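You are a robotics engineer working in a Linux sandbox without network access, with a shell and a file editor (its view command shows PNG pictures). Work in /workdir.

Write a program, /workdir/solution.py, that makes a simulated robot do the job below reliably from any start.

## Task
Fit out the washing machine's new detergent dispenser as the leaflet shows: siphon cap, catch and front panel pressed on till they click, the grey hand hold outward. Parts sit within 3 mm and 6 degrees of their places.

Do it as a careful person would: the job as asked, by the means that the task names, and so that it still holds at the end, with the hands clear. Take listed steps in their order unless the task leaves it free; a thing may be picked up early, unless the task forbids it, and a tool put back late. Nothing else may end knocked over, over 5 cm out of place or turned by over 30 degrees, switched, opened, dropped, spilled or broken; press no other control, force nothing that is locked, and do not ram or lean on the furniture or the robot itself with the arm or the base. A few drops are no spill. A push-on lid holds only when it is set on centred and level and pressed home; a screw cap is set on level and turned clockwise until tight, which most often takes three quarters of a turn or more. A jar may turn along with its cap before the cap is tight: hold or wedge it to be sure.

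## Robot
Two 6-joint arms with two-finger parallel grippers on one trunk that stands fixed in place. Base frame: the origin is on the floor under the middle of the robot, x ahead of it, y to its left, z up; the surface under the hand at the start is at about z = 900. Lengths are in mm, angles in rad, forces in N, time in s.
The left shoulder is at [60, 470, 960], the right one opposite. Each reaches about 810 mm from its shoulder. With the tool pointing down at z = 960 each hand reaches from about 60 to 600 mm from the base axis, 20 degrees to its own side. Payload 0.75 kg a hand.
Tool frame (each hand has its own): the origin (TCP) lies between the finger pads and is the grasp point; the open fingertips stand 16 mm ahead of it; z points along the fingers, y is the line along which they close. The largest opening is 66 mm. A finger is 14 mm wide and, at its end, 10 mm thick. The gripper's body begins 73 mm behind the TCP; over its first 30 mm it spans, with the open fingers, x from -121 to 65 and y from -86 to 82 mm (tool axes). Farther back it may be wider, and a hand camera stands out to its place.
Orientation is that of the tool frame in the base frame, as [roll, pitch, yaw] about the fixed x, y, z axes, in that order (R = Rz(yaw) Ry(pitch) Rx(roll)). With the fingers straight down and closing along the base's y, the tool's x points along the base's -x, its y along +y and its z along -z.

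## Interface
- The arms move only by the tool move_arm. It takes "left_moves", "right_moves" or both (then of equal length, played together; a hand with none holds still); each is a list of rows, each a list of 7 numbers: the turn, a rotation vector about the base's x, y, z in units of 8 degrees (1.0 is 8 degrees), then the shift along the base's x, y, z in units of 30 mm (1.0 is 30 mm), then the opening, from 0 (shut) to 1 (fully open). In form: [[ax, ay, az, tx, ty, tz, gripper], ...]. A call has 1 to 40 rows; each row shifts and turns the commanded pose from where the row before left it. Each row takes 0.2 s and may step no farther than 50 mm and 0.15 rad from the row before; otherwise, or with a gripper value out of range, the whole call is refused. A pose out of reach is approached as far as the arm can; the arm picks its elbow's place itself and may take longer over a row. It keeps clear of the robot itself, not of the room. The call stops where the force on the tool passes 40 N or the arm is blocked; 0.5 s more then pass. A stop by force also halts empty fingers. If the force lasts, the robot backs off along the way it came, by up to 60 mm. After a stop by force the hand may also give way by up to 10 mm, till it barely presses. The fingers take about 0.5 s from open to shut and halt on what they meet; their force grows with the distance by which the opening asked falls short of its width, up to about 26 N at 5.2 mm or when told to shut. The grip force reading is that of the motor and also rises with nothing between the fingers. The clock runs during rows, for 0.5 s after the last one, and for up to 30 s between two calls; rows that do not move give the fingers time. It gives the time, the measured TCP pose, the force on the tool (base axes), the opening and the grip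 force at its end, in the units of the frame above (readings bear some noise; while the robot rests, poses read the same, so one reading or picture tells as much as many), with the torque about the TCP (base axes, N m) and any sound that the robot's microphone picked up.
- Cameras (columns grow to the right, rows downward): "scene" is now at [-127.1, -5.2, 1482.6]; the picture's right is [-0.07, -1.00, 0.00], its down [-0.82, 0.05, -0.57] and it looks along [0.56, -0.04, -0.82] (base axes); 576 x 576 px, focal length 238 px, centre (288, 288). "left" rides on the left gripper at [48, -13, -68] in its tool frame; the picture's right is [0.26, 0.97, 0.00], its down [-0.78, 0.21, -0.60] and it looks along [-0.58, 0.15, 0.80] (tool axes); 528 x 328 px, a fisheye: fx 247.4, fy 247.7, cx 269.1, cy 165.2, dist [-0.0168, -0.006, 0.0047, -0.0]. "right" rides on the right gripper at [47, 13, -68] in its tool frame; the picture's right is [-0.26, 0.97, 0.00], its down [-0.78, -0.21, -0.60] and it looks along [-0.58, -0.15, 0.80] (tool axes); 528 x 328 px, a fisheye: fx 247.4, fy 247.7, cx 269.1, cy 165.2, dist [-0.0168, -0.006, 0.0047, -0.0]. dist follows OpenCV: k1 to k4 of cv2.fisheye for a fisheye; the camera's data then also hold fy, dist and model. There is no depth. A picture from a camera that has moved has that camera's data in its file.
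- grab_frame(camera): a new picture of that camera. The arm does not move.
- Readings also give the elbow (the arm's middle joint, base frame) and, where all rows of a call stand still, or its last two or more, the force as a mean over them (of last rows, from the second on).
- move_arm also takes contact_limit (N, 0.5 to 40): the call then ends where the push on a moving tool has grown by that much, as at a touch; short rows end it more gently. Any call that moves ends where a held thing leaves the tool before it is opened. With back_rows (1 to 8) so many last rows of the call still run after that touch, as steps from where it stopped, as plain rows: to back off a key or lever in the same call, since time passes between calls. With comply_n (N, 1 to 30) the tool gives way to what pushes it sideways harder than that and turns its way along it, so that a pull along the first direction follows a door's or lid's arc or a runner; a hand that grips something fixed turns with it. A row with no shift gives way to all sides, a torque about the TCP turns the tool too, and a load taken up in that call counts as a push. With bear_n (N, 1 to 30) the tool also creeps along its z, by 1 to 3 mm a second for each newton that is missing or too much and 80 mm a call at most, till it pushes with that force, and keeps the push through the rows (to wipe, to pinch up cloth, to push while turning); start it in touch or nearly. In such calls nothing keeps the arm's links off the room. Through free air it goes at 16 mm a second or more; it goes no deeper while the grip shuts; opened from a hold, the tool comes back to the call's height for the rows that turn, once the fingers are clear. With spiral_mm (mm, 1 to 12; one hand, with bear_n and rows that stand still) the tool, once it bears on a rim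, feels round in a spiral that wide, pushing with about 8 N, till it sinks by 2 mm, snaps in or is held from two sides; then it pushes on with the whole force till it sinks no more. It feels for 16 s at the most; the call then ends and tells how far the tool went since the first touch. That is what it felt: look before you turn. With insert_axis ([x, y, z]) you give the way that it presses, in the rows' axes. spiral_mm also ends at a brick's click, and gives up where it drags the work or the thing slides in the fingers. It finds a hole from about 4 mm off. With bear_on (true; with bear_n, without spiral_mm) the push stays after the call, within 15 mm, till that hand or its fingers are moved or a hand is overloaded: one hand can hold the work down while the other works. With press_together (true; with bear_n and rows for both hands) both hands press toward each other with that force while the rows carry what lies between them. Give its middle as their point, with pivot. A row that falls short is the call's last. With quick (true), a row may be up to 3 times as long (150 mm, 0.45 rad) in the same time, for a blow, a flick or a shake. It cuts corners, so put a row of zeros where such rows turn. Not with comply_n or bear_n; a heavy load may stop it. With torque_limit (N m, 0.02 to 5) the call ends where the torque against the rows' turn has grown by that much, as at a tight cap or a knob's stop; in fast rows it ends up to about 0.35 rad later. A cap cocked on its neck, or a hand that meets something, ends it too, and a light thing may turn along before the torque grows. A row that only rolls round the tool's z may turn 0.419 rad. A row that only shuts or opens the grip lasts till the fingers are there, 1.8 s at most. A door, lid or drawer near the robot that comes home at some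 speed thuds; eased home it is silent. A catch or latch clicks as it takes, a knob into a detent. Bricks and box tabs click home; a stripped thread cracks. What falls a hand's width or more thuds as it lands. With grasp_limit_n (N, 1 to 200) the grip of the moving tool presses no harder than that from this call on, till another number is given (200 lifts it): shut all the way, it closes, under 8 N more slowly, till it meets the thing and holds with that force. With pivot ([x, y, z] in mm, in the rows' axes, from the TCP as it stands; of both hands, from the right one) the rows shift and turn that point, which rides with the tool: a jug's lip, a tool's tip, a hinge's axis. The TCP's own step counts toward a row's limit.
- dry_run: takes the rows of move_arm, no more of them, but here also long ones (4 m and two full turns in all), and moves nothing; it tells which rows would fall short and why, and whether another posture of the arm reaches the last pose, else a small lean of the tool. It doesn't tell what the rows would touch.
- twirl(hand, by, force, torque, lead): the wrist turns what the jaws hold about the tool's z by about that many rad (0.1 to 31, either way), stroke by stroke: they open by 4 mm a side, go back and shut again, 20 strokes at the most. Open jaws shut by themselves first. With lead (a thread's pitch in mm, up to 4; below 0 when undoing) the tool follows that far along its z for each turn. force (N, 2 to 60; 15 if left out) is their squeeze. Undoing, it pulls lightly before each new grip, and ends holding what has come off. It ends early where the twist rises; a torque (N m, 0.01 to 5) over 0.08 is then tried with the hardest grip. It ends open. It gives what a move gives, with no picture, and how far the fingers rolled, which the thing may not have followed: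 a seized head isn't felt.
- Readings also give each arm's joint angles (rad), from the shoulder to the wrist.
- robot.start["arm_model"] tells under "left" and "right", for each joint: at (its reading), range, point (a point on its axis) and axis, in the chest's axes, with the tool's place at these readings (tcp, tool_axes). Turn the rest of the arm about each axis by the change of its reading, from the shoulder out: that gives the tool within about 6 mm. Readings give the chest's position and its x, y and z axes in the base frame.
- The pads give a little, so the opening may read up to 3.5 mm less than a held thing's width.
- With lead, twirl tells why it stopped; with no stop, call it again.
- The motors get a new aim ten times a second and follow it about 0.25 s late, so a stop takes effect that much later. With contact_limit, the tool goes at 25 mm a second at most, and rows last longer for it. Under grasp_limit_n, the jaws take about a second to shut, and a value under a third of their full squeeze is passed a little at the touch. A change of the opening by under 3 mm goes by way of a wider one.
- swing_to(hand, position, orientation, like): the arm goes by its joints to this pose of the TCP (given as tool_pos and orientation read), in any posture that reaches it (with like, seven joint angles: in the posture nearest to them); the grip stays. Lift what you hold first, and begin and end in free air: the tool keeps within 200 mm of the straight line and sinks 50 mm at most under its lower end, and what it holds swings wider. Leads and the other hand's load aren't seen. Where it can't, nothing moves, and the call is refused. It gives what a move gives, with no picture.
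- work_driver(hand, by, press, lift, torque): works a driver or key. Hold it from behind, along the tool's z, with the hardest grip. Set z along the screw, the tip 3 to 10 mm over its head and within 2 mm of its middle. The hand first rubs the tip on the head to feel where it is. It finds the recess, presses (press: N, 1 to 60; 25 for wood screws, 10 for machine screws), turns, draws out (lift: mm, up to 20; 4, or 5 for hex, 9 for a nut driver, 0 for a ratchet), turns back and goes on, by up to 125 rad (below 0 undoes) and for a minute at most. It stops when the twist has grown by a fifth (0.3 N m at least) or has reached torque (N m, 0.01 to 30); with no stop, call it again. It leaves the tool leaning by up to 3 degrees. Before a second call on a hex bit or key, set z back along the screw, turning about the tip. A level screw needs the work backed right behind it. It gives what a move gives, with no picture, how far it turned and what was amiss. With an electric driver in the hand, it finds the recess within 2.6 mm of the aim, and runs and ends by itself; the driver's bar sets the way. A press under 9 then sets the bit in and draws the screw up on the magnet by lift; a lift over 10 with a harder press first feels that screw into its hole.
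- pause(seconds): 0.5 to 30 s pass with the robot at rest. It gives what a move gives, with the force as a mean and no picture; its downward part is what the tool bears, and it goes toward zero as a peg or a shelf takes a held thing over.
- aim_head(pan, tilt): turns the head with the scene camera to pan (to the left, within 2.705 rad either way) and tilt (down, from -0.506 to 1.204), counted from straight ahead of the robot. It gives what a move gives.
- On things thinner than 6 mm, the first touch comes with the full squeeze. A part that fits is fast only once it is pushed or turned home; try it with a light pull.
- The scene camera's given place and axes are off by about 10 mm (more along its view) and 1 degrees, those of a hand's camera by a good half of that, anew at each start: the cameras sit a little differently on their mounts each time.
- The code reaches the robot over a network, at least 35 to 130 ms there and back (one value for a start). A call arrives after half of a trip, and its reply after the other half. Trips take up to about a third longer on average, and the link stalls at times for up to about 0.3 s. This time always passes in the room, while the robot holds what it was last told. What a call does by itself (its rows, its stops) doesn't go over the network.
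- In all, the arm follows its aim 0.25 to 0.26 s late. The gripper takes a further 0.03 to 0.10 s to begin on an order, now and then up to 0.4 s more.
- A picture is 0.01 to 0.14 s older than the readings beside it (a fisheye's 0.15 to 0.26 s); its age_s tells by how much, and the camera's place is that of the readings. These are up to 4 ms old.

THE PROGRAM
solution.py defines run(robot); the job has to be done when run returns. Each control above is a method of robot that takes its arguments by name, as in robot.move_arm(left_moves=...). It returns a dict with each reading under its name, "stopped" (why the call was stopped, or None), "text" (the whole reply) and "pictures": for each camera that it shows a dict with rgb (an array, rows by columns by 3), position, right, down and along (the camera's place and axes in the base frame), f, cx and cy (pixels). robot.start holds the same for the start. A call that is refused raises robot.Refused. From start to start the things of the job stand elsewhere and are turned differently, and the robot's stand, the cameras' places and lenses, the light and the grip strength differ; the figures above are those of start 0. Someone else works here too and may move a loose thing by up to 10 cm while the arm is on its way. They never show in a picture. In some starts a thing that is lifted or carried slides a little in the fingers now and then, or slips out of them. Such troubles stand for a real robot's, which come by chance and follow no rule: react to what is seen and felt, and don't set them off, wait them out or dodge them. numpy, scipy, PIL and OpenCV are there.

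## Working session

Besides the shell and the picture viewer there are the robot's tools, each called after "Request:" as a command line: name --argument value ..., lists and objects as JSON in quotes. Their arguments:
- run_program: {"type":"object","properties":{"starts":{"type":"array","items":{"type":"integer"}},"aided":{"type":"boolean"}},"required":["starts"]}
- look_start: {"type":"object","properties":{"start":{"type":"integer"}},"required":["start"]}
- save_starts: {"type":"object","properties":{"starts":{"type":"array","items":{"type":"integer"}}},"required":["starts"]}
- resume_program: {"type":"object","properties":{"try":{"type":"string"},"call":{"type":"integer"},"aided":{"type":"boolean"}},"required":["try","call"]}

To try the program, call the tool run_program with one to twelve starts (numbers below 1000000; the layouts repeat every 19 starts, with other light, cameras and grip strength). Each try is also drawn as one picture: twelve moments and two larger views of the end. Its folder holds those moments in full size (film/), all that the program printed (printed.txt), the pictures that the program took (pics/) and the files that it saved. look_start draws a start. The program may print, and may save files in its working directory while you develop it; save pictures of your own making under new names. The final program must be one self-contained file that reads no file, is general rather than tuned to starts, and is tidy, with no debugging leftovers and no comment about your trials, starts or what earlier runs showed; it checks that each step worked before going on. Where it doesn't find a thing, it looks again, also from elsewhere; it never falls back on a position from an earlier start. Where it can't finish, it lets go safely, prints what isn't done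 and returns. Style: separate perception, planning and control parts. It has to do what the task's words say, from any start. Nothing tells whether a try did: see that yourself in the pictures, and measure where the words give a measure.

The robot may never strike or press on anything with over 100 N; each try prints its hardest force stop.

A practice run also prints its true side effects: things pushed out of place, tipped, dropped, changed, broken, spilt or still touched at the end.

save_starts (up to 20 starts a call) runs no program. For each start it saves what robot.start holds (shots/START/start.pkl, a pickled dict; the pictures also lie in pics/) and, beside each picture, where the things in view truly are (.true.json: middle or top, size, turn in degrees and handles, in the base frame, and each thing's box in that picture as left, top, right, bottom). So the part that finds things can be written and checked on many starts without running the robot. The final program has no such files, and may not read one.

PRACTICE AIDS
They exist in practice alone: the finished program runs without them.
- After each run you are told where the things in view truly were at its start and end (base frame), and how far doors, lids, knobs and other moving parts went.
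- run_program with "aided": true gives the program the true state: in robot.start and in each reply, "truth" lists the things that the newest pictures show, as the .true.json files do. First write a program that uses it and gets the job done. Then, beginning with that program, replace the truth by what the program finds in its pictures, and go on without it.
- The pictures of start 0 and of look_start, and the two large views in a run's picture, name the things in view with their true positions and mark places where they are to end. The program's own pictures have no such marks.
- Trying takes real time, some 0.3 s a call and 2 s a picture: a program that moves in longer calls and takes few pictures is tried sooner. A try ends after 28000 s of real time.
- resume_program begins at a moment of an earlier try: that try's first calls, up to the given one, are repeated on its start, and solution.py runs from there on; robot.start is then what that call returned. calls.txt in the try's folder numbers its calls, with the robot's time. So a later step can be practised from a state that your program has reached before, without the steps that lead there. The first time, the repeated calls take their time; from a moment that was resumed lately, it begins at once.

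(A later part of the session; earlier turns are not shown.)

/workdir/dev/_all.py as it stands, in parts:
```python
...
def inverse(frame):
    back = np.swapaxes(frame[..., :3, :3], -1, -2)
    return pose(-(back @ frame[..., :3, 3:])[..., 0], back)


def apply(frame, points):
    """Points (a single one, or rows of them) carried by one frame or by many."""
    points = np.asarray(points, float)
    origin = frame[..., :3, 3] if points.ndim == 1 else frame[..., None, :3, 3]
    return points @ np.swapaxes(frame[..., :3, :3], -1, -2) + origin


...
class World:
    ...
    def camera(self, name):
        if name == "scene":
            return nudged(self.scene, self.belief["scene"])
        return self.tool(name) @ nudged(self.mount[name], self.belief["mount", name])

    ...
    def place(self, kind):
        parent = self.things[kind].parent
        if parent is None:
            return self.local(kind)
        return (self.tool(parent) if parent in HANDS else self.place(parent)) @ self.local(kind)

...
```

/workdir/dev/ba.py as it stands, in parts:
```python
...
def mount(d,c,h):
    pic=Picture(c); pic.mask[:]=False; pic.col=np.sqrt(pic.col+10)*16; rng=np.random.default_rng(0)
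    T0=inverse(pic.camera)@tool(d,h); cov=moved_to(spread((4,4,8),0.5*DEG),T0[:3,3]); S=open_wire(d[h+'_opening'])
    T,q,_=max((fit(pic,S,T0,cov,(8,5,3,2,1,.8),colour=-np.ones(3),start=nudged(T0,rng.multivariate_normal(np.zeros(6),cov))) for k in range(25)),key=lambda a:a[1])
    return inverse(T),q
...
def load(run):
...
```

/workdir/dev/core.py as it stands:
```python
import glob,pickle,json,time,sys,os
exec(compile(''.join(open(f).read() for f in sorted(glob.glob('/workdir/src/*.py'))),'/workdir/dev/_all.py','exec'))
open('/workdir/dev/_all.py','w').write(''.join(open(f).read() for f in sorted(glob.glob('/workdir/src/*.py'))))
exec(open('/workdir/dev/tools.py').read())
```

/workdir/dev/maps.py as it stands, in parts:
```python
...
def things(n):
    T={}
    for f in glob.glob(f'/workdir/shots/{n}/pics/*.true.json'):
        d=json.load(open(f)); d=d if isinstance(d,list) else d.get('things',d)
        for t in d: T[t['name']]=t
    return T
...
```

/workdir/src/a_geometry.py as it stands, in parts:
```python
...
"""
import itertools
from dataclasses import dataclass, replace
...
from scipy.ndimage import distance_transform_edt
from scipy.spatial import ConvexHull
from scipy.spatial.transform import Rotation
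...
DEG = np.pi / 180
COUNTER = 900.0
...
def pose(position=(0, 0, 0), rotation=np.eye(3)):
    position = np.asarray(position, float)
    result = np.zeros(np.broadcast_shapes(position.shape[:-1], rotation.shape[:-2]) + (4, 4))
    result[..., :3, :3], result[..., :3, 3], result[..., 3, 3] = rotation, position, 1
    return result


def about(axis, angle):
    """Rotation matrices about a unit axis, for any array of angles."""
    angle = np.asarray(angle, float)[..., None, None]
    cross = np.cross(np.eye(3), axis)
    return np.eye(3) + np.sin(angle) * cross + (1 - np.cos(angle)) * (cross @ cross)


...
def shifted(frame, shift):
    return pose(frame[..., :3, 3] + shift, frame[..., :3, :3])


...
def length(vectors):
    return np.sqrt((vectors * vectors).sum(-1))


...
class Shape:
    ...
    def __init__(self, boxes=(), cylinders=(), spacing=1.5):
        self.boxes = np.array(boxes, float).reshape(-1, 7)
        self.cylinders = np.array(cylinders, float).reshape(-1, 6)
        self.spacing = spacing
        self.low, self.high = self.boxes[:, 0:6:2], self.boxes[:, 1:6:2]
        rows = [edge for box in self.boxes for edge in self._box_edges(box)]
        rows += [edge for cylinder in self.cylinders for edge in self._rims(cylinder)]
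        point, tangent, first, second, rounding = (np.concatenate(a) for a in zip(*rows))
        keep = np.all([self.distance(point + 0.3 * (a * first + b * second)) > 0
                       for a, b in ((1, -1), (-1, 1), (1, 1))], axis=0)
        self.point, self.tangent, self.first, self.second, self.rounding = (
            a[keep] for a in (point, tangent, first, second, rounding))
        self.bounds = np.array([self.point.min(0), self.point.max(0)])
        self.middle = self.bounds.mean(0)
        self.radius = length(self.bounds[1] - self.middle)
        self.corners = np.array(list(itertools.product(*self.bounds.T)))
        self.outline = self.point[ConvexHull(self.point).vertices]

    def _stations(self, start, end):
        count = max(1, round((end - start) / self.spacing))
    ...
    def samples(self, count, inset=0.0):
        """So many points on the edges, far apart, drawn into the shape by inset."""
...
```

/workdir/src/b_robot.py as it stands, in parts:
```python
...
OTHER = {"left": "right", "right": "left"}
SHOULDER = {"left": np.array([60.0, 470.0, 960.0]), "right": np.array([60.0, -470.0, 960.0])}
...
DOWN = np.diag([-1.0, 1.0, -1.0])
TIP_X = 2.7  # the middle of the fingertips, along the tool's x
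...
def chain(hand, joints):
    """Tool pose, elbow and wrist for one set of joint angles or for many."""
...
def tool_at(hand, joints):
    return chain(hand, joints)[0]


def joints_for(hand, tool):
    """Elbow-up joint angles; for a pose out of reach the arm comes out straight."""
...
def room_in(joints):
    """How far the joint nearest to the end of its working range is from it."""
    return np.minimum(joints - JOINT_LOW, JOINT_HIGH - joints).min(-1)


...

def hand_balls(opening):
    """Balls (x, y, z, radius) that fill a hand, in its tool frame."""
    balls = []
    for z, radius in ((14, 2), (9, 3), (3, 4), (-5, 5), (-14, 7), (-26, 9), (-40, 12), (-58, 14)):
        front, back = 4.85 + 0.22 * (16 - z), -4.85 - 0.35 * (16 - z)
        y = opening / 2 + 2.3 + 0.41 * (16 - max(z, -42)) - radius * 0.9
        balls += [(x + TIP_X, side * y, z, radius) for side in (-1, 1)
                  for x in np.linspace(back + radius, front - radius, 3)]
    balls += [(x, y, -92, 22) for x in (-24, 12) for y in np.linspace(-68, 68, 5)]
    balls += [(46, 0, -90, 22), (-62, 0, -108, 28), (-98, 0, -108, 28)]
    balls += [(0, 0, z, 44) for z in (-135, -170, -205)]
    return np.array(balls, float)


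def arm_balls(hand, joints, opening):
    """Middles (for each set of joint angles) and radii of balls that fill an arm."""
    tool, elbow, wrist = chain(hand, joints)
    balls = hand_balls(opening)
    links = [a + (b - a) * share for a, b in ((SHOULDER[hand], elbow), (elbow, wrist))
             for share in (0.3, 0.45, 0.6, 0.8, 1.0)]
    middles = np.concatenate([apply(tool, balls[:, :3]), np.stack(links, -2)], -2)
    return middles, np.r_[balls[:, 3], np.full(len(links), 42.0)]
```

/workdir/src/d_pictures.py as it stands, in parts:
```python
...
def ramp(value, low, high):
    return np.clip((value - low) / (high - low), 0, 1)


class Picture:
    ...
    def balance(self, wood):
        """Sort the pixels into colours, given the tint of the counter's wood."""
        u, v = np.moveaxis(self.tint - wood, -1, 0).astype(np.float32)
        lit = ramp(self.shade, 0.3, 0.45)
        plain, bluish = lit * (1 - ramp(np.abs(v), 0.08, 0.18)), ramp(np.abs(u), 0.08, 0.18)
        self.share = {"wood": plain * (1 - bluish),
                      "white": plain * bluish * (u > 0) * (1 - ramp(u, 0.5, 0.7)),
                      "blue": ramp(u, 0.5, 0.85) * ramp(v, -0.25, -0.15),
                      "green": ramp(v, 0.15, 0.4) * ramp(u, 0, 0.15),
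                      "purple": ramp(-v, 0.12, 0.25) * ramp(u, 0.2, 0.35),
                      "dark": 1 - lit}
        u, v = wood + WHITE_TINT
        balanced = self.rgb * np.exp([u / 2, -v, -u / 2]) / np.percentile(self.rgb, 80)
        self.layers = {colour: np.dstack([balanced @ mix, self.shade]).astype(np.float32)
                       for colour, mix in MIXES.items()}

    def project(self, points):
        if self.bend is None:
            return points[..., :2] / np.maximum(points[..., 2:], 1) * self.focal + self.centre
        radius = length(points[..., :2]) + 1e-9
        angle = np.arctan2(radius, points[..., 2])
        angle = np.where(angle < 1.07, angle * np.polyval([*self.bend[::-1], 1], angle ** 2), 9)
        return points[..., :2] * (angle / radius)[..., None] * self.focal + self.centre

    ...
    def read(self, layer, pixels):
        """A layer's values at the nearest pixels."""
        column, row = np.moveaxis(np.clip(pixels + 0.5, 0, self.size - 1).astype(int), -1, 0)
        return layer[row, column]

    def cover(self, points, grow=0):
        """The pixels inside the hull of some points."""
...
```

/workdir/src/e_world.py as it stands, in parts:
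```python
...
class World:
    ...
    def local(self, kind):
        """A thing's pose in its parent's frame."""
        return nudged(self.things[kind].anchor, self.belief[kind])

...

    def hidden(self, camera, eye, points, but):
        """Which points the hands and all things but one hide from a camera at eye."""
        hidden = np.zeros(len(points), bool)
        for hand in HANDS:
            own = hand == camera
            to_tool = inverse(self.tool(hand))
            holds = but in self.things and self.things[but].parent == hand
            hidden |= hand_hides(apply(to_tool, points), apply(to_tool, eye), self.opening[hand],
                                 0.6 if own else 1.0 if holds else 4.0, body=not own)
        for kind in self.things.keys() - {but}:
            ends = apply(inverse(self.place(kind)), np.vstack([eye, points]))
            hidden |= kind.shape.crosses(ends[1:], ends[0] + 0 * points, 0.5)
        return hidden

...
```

View /workdir/view/a.png

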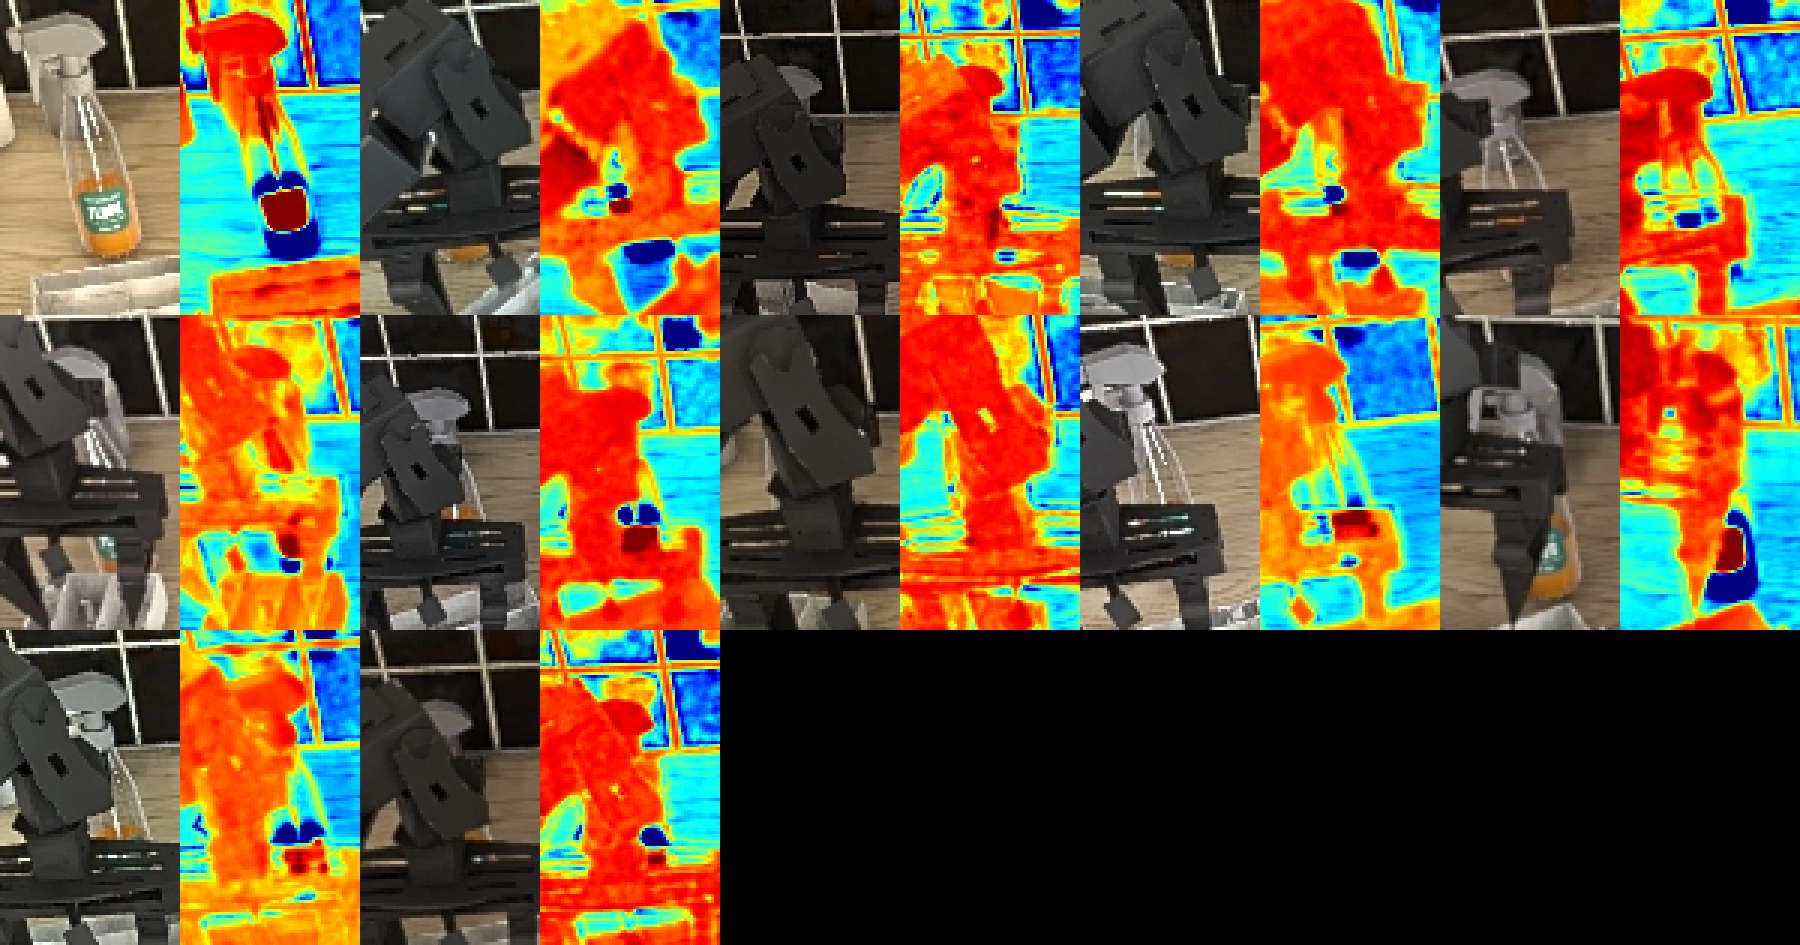

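```bash
cd /workdir && python3 - <<'E'
p='src/d_pictures.py'; s=open(p).read()
s=s.replace("""                      "dark": 1 - lit}""","""                      "cloth": ramp(-v, 0.12, 0.25) * (1 - ramp(u, 0.2, 0.35)),
                      "dark": 1 - lit}""")
open(p,'w').write(s)
E
cat > src/f_counter.py <<'E'
class Counter:
    """Where the counter ends and what else stands on it, as a scene picture shows it.

    A thing can only be as high as the picture shows no wood along its upright."""
    PACE = 10.0
    LOW, HIGH = np.array([150, -1000, COUNTER]), np.array([900, 900, COUNTER + 450])
    LIP = 21.0  # the counter's front face makes it seem to reach this much nearer
    FLAT, LOW_THING, TALL_THING = 2, 10, 29  # heights, in cells

    def __init__(self, world, picture):
        from_base = inverse(world.camera("scene"))
        known = np.any([picture.cover(apply(from_base @ world.place(kind), kind.shape.outline), 3)
                        for kind in world.things], axis=0)
        wood, cloth = (cv2.medianBlur(np.float32(picture.share[colour]), 3) > 0.6
                       for colour in ("wood", "cloth"))
        other = np.uint8(~wood & ~known & ~cloth)
        other = cv2.morphologyEx(other, cv2.MORPH_CLOSE, np.ones((7, 7)))
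        other = cv2.morphologyEx(other, cv2.MORPH_OPEN, np.ones((4, 4))) > 0

        axes = [np.arange(low, high, self.PACE) for low, high in zip(self.LOW, self.HIGH)]
        cells = np.stack(np.meshgrid(*axes, indexing="ij"), -1)
        pixels = picture.project(apply(from_base, cells))
        bare = picture.read(wood | known, pixels[:, np.abs(axes[1] + 100) < 300, 0]).mean(1)
        first = np.argmax(np.convolve(bare > 0.5, np.ones(8), "valid") >= 7)
        self.edge = axes[0][first + 2] + self.LIP - self.PACE * (
            0.5 + np.minimum(2 * bare[max(first - 1, 0):first + 2], 1).sum())

        height = np.logical_and.accumulate(picture.read(other, pixels), axis=2).sum(2)
        height[height > self.LOW_THING] = self.TALL_THING
        height = np.maximum(height, self.FLAT * picture.read(cloth & ~known, pixels[:, :, 0]))
        height[axes[0] < self.edge + 30] = 0
        free = np.arange(len(axes[2])) >= height[..., None]
        self.room = distance_transform_edt(free, self.PACE) - self.PACE / 2

    def distance(self, points):
        """How far the points are from all that stands on the counter besides the job's things."""
        cell = np.clip(np.rint((points - self.LOW) / self.PACE), 0, np.array(self.room.shape) - 1)
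        return self.room[tuple(np.moveaxis(cell.astype(int), -1, 0))]


E
sed -i 's/C.low<0/C.room<0/' dev/t2.py; python3 dev/t2.py 0 4 9 13 14 15 17
```

```text
0 276 [260.0] 0.4
4 278 [260.0] 0.5
9 313 [310.0] 0.5
13 371 [] 0.3
14 301 [260.0] 0.3
15 265 [260.0] 0.3
17 276 [260.0] 0.4
```

View /workdir/view/a.png

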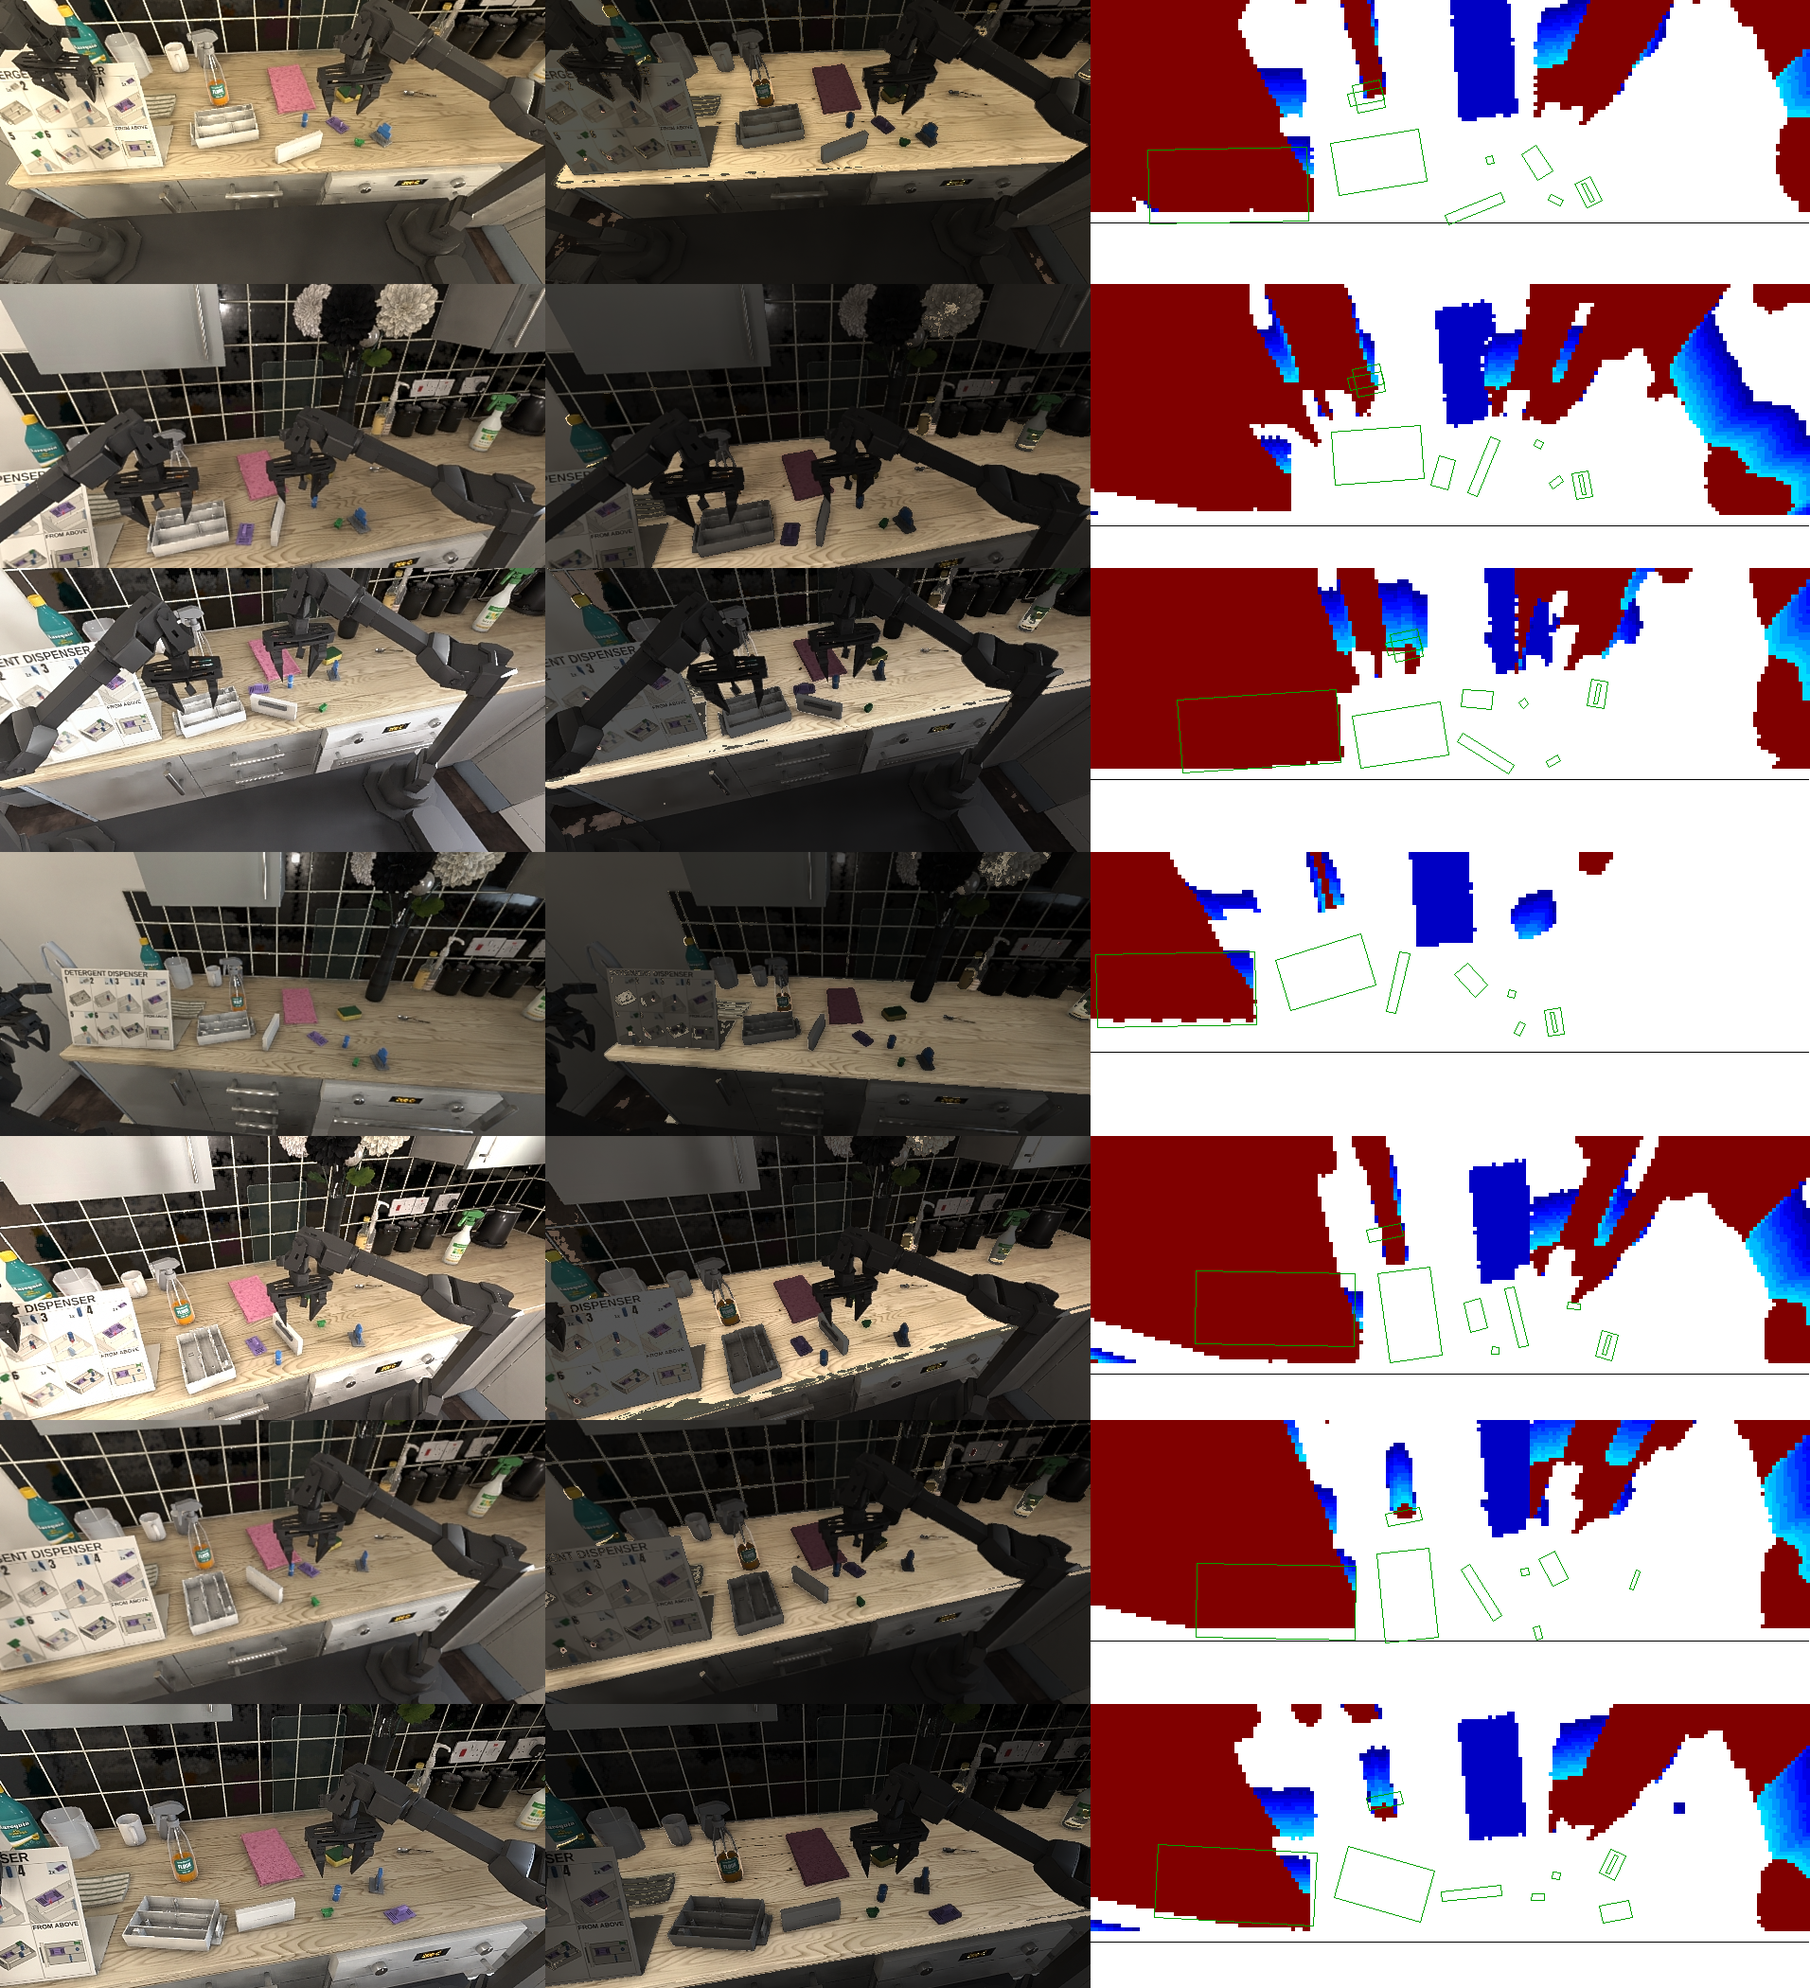

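```bash
cd /workdir && python3 - <<'E'
p='src/f_counter.py'; s=open(p).read()
s=s.replace("""        height[height > self.LOW_THING] = self.TALL_THING
""","""        tall = cv2.dilate(np.uint8(height > self.LOW_THING), np.ones((9, 9))) > 0
        height[tall & (height > self.FLAT)] = self.TALL_THING
""").replace("= 2, 10, 29","= 2, 9, 29")
s=s.replace("""np.convolve(bare > 0.5, np.ones(8), "valid") >= 7)""","""(bare > 0.5)[:-7] & (np.convolve(bare, np.ones(8), "valid") > 4))""")
open(p,'w').write(s)

p='src/b_robot.py'; s=open(p).read()
old=s[s.index("def hand_balls"):]
new='''def hand_balls(opening):
    """Balls (x, y, z, radius) that fill a hand, in its tool frame."""
    balls = []
    for z, radius in ((11, 5), (3, 5), (-5, 6), (-14, 7), (-26, 9), (-40, 12), (-58, 14)):
        front, back = max(7, 4.85 + 0.22 * (16 - z)), min(-7, -4.85 - 0.35 * (16 - z))
        y = opening / 2 + max(radius, 2.3 + 0.41 * (16 - max(z, -42)) - radius * 0.9)
        balls += [(x + TIP_X, side * y, z, radius) for side in (-1, 1)
                  for x in np.linspace(back + radius, front - radius, 2)]
    balls += [(x, y, -92, 22) for x in (-24, 12) for y in np.linspace(-68, 68, 5)]
    balls += [(46, 0, -90, 22), (-62, 0, -108, 28), (-98, 0, -108, 28)]
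    balls += [(0, 0, z, 44) for z in (-135, -170, -205)]
    return np.array(balls, float)


def carried(frame, balls):
    """Balls (x, y, z, radius) carried by one frame or by many."""
    middles = apply(frame, balls[:, :3])
    return np.concatenate([middles, balls[:, 3:] + 0 * middles[..., :1]], -1)


def arm_balls(hand, joints, tool_balls):
    """Balls that fill an arm and what its tool carries, for each set of joint angles."""
    tool, elbow, wrist = chain(hand, joints)
    links = np.stack([a + (b - a) * share for a, b in ((SHOULDER[hand], elbow), (elbow, wrist))
                      for share in (0.3, 0.45, 0.6, 0.8, 1.0)], -2)
    links = np.concatenate([links, np.full(links.shape[:-1] + (1,), 42.0)], -1)
    return np.concatenate([carried(tool, tool_balls), links], -2)


'''
s=s.replace(old,new); open(p,'w').write(s)

p='src/a_geometry.py'; s=open(p).read()
s=s.replace("""        self.outline = self.point[ConvexHull(self.point).vertices]
""","""        self.outline = self.point[ConvexHull(self.point).vertices]
        self.balls = np.pad(self.samples(int(12 + self.radius / 2)), ((0, 0), (0, 1)))
""")
open(p,'w').write(s)
E
cat > src/g_motion.py <<'E'
# =============================================================================
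# Planning: free room, ways and viewpoints
# =============================================================================
CLUTTER_MARGIN = 12.0  # on top of the margin kept from the job's own things
ARM_MARGIN = 25.0
WAY_MARGIN = 15.0


class Obstacles:
    """All that a hand must keep clear of, as it stands now."""

    def __init__(self, world, counter, hand, without=(), other_arm=True):
        self.counter, self.hand = counter, hand
        self.held = [kind for kind, thing in world.things.items() if thing.parent == hand]
        self.things = {kind: world.place(kind) for kind in world.things
                       if kind not in (*self.held, *without)}
        self.tool_balls = np.vstack([hand_balls(world.opening[hand])] + [
            carried(world.local(kind), kind.shape.balls) for kind in self.held])
        other = OTHER[hand]
        self.arm = np.zeros((0, 4))
        if other_arm:
            self.keep_from(other, world.tool(other), world.opening[other])

    def keep_from(self, hand, tool, opening):
        self.arm = np.vstack([self.arm, arm_balls(hand, joints_for(hand, tool), hand_balls(opening))])

    def gaps(self, balls):
        """For each obstacle, how far sets of balls stay from it."""
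        middles, radii = balls[..., :3], balls[..., 3]
        over = np.maximum(middles[..., 2] - COUNTER, self.counter.edge - 30 - middles[..., 0])
        gaps = {"counter": over - radii,
                "clutter": self.counter.distance(middles) - radii - CLUTTER_MARGIN}
        for kind, place in self.things.items():
            points = apply(inverse(place), middles)
            low, high = kind.shape.bounds
            distance = length(points - np.clip(points, low, high))
            near = distance - radii < 20
            distance[near] = kind.shape.distance(points[near])
            gaps[kind] = distance - radii
        if len(self.arm):
            apart = length(middles[..., None, :] - self.arm[:, :3]) - self.arm[:, 3]
            gaps["arm"] = apart.min(-1) - radii - ARM_MARGIN
        return {obstacle: gap.min(-1) for obstacle, gap in gaps.items()}

    def clearance(self, joints):
        """How far the arm and its load stay from everything, for each set of joint angles."""
        return np.min(list(self.gaps(arm_balls(self.hand, joints, self.tool_balls)).values()), 0)


def drawn_in(hand, joints, radius=130.0, height=1120.0):
    """The arm drawn back near its shoulder, with the same swing and roll and the tool down."""
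    tool = pose(SHOULDER[hand] * (1, 1, 0) + about(Z, joints[0]) @ (radius, 0, height),
                about(Z, joints[0]) @ DOWN)
    return np.r_[joints_for(hand, tool)[:5], joints[5]]


def parked(hand, joints):
    return drawn_in(hand, np.r_[-0.35 if hand == "right" else 0, 0, 0, 0, 0, joints[5]])


def joint_line(start, end, pace=0.04):
    return np.linspace(start, end, 2 + int((np.abs(end - start) * (1, 1, 1, 0.5, 0.5, 0.25)).max() / pace))


def find_way(obstacles, start, goal):
    """Corners of a short clear way in joint space from start to goal, or None."""
    hand, ends = obstacles.hand, np.array([start, goal])
    margin = min(WAY_MARGIN, obstacles.clearance(ends).min() - 1)
    stops = [start, goal]
    for end in ends:
        tool = tool_at(hand, end)
        stops += [joints_for(hand, shifted(tool, rise * Z)) for rise in (35, 80)]
        stops += [end + lift * np.array([0, -1, 0.4, 0, 0.3, 0]) for lift in (0.15, 0.4)]
        stops += [drawn_in(hand, end, radius) for radius in (130, 300)]
    stops = np.array(stops[:2] + [stop for stop in stops[2:] if room_in(stop) > -0.05
                                  and obstacles.clearance(stop) > margin])
    costs = 0.1 + length((stops[:, None] - stops) * (1, 1, 1, 0.4, 0.4, 0.2))
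    checked = set()
    while True:
        before = dijkstra(costs, indices=0, return_predecessors=True)[1]
        if before[1] < 0:
            return None
        way = [1]
        while way[0]:
            way.insert(0, before[way[0]])
        for leg in set(zip(way, way[1:])) - checked:
            checked.add(leg)
            if obstacles.clearance(joint_line(*stops[list(leg)])).min() < margin:
                costs[leg] = np.inf
                break
        else:
            return stops[way]


def viewpoints(world, hand, target, distances, rises):
    """Tool poses in reach from which a hand's camera has the target in view."""
    bearing, rise, distance, lean, aside = (a.ravel() for a in np.meshgrid(
        np.arange(-180, 180, 15) * DEG, np.array(rises) * DEG, distances,
        np.array([-20, 0, 20, 40, 60]) * DEG, np.array([-25, 0, 25]) * DEG))
    sight = (about(Z, bearing) @ about(Y, rise))[..., 0]
    rotation = about(Z, bearing + aside) @ about(Y, -lean) @ DOWN
    eyes = target - sight * distance[:, None]
    tools = pose(eyes - rotation @ world.mount[hand][:3, 3], rotation)
    seen = apply(inverse(tools @ world.mount[hand]), target)
    off_middle = length(seen[:, :2] / seen[:, 2:] / (0.7, 0.4))
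    room = room_in(joints_for(hand, tools))
    keep = (room > 0.1) & (seen[:, 2] > 0) & (off_middle < 1)
    return tools[keep], (0.3 * off_middle ** 2 + 0.03 / room)[keep]


def find_view(world, obstacles, points, cost_of, distances, rises, margin=WAY_MARGIN):
    """The way to a clear pose from which a hand sees these points best, or None.
    cost_of rates the camera's places."""
    hand = obstacles.hand
    start = joints_for(hand, world.tool(hand))
    tools, costs = viewpoints(world, hand, points.mean(0), distances, rises)
    joints = joints_for(hand, tools)
    eyes = apply(tools, world.mount[hand][:3, 3])
    costs += cost_of(eyes) + 0.1 * length(joints - start)
    clear = np.flatnonzero(obstacles.clearance(joints) > margin)
    best = clear[np.argsort(costs[clear])][:60]
    for index in best:
        costs[index] += 4 * world.hidden(hand, eyes[index], points, None, tools[index]).mean()
    ways = (find_way(obstacles, start, joints[index]) for index in best[np.argsort(costs[best])][:6])
    return next((way for way in ways if way is not None), None)


E
sed -i 's/^from scipy.spatial import ConvexHull/from scipy.sparse.csgraph import dijkstra\nfrom scipy.spatial import ConvexHull/; s/^import itertools/import functools\nimport itertools/' src/a_geometry.py
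python3 - <<'E'
p='/workdir/src/e_world.py'; s=open(p).read()
s=s.replace('''    def hidden(self, camera, eye, points, but):
        """Which points the hands and all things but one hide from a camera at eye."""''','''    def hidden(self, camera, eye, points, but, tool=None):
        """Which points the hands and all things but one hide from a camera at eye.
        With tool, the camera's own hand is taken to stand there."""''')
s=s.replace("to_tool = inverse(self.tool(hand))\n","to_tool = inverse(tool if own and tool is not None else self.tool(hand))\n")
open(p,'w').write(s)
E
cat runs/004_start6/printed.txt | head -20; python3 - <<'E'
import pickle
L=pickle.load(open('/workdir/runs/004_start6/log.pkl','rb'))
print({k:v for k,v in L[3]['last'].items() if k!='truth'})
E
```

```text
left cmd [ 330.  230. 1110.] err [ 3.  -3.  -5.9] [0.6 1.4 0.1] F [12.9, -12.3, 8.9] stop None t 1.6 []
left cmd [ 442.   258.3 1038.4] err [-2.5  0.6  2. ] [-0.8  1.4  0.6] F [-18.4, 12.3, -7.6] stop None t 3.5 []
left cmd [ 418.7  291.8 1023.3] err [ 0.9 -1.1 -5.6] [0.8 2.8 0.1] F [14.6, -9.7, 4.1] stop None t 5.1 []
left cmd [ 455.   307.1 1024.3] err [-2.8  1.2  1.7] [ 0.   1.3 -0. ] F [-16.8, 3.9, -6.1] stop None t 6.6 []
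left cmd [ 417.5  283.9 1060. ] err [ 6.3 -0.  -9.7] [ 0.4  2.8 -0.1] F [17.2, -6.2, 3.7] stop None t 7.7 []
left cmd [ 385.2  264.3 1057.7] err [ 1.8  0.  -6.3] [ 0.1  1.  -0.3] F [13.2, -6.9, 5.0] stop None t 10.9 []
left cmd [ 408.8  279.  1021. ] err [-2.6  0.9  6.8] [-0.8 -0.5 -0.1] F [0.6, -1.7, 6.2] stop None t 11.9 []
left cmd [ 417.4  248.4 1021. ] err [-3.6  3.1  0.6] [ 0.3 -0.2 -0.2] F [-10.6, 9.9, -5.2] stop None t 13.9 []
none (0, 0, 30) -130 65
left cmd [ 445.   249.3 1026.8] err [-4.2  0.8  1. ] [ 1.1 -0.1 -0.4] F [-14.8, 7.5, -6.3] stop None t 16.1 []
none (90, 35, 40) 0 85
none (90, 35, 40) -45 60
none (90, 35, 40) 45 60
none (90, 35, 40) -100 65
none (90, 35, 40) 100 65
none (90, 35, 40) 0 45
none (90, 35, 40) 180 70
none (85, 0, 30) 0 85
none (85, 0, 30) -45 60
none (85, 0, 30) 45 60
{'stopped': None, 'text': "time_s: 6.6\nleft_tool_pos: [452.2, 308.3, 1026.0]\nleft_orientation: [-3.037, 0.141, 1.539]\nleft_contact_force: [-16.8, 3.9, -6.1]\nleft_torque: [0.06, -0.24, 0.08]\nleft_opening: 66.0\nleft_gripper_force: 0.1\nleft_joint angles: [0.314, 0.262, 0.0, 1.347, 0.164, 1.593, -1.297]\nleft_elbow: [189.4, 427.2, 1234.8]\nright_tool_pos: [268.5, -110.4, 1121.4]\nright_orientation: [-3.131, -0.005, -3.14]\nright_contact_force: [-1.3, -3.2, -3.2]\nright_torque: [0.18, -0.09, -0.01]\nright_opening: 65.7\nright_gripper_force: 0.0\nright_joint angles: [1.045, 0.243, 0.0, 1.042, 0.0, 1.869, 1.044]\nright_elbow: [123.6, -356.1, 1237.6]\nleft joints allow a turn about the tool's z of: [1.745, -4.363]\nchest position: [0.0, 0.0, 960.0]\nchest axes: [[1.0, 0.0, 0.0], [0.0, 1.0, 0.0], [0.0, 0.0, 1.0]]\nhead pan, tilt: [-0.024, 0.946]", 'time_s': 6.6, 'left_tool_pos': [452.2, 308.3, 1026.0], 'left_orientation': [-3.037, 0.141, 1.539], 'left_contact_force': [-16.8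, 3.9, -6.1], 'left_torque': [0.06, -0.24, 0.08], 'left_opening': 66.0, 'left_gripper_force': 0.1, 'left_joint angles': [0.314, 0.262, 0.0, 1.347, 0.164, 1.593, -1.297], 'left_elbow': [189.4, 427.2, 1234.8], 'right_tool_pos': [268.5, -110.4, 1121.4], 'right_orientation': [-3.131, -0.005, -3.14], 'right_contact_force': [-1.3, -3.2, -3.2], 'right_torque': [0.18, -0.09, -0.01], 'right_opening': 65.7, 'right_gripper_force': 0.0, 'right_joint angles': [1.045, 0.243, 0.0, 1.042, 0.0, 1.869, 1.044], 'right_elbow': [123.6, -356.1, 1237.6], "left joints allow a turn about the tool's z of": [1.745, -4.363], 'chest position': [0.0, 0.0, 960.0], 'chest axes': [[1.0, 0.0, 0.0], [0.0, 1.0, 0.0], [0.0, 0.0, 1.0]], 'head pan, tilt': [-0.024, 0.946]}
```

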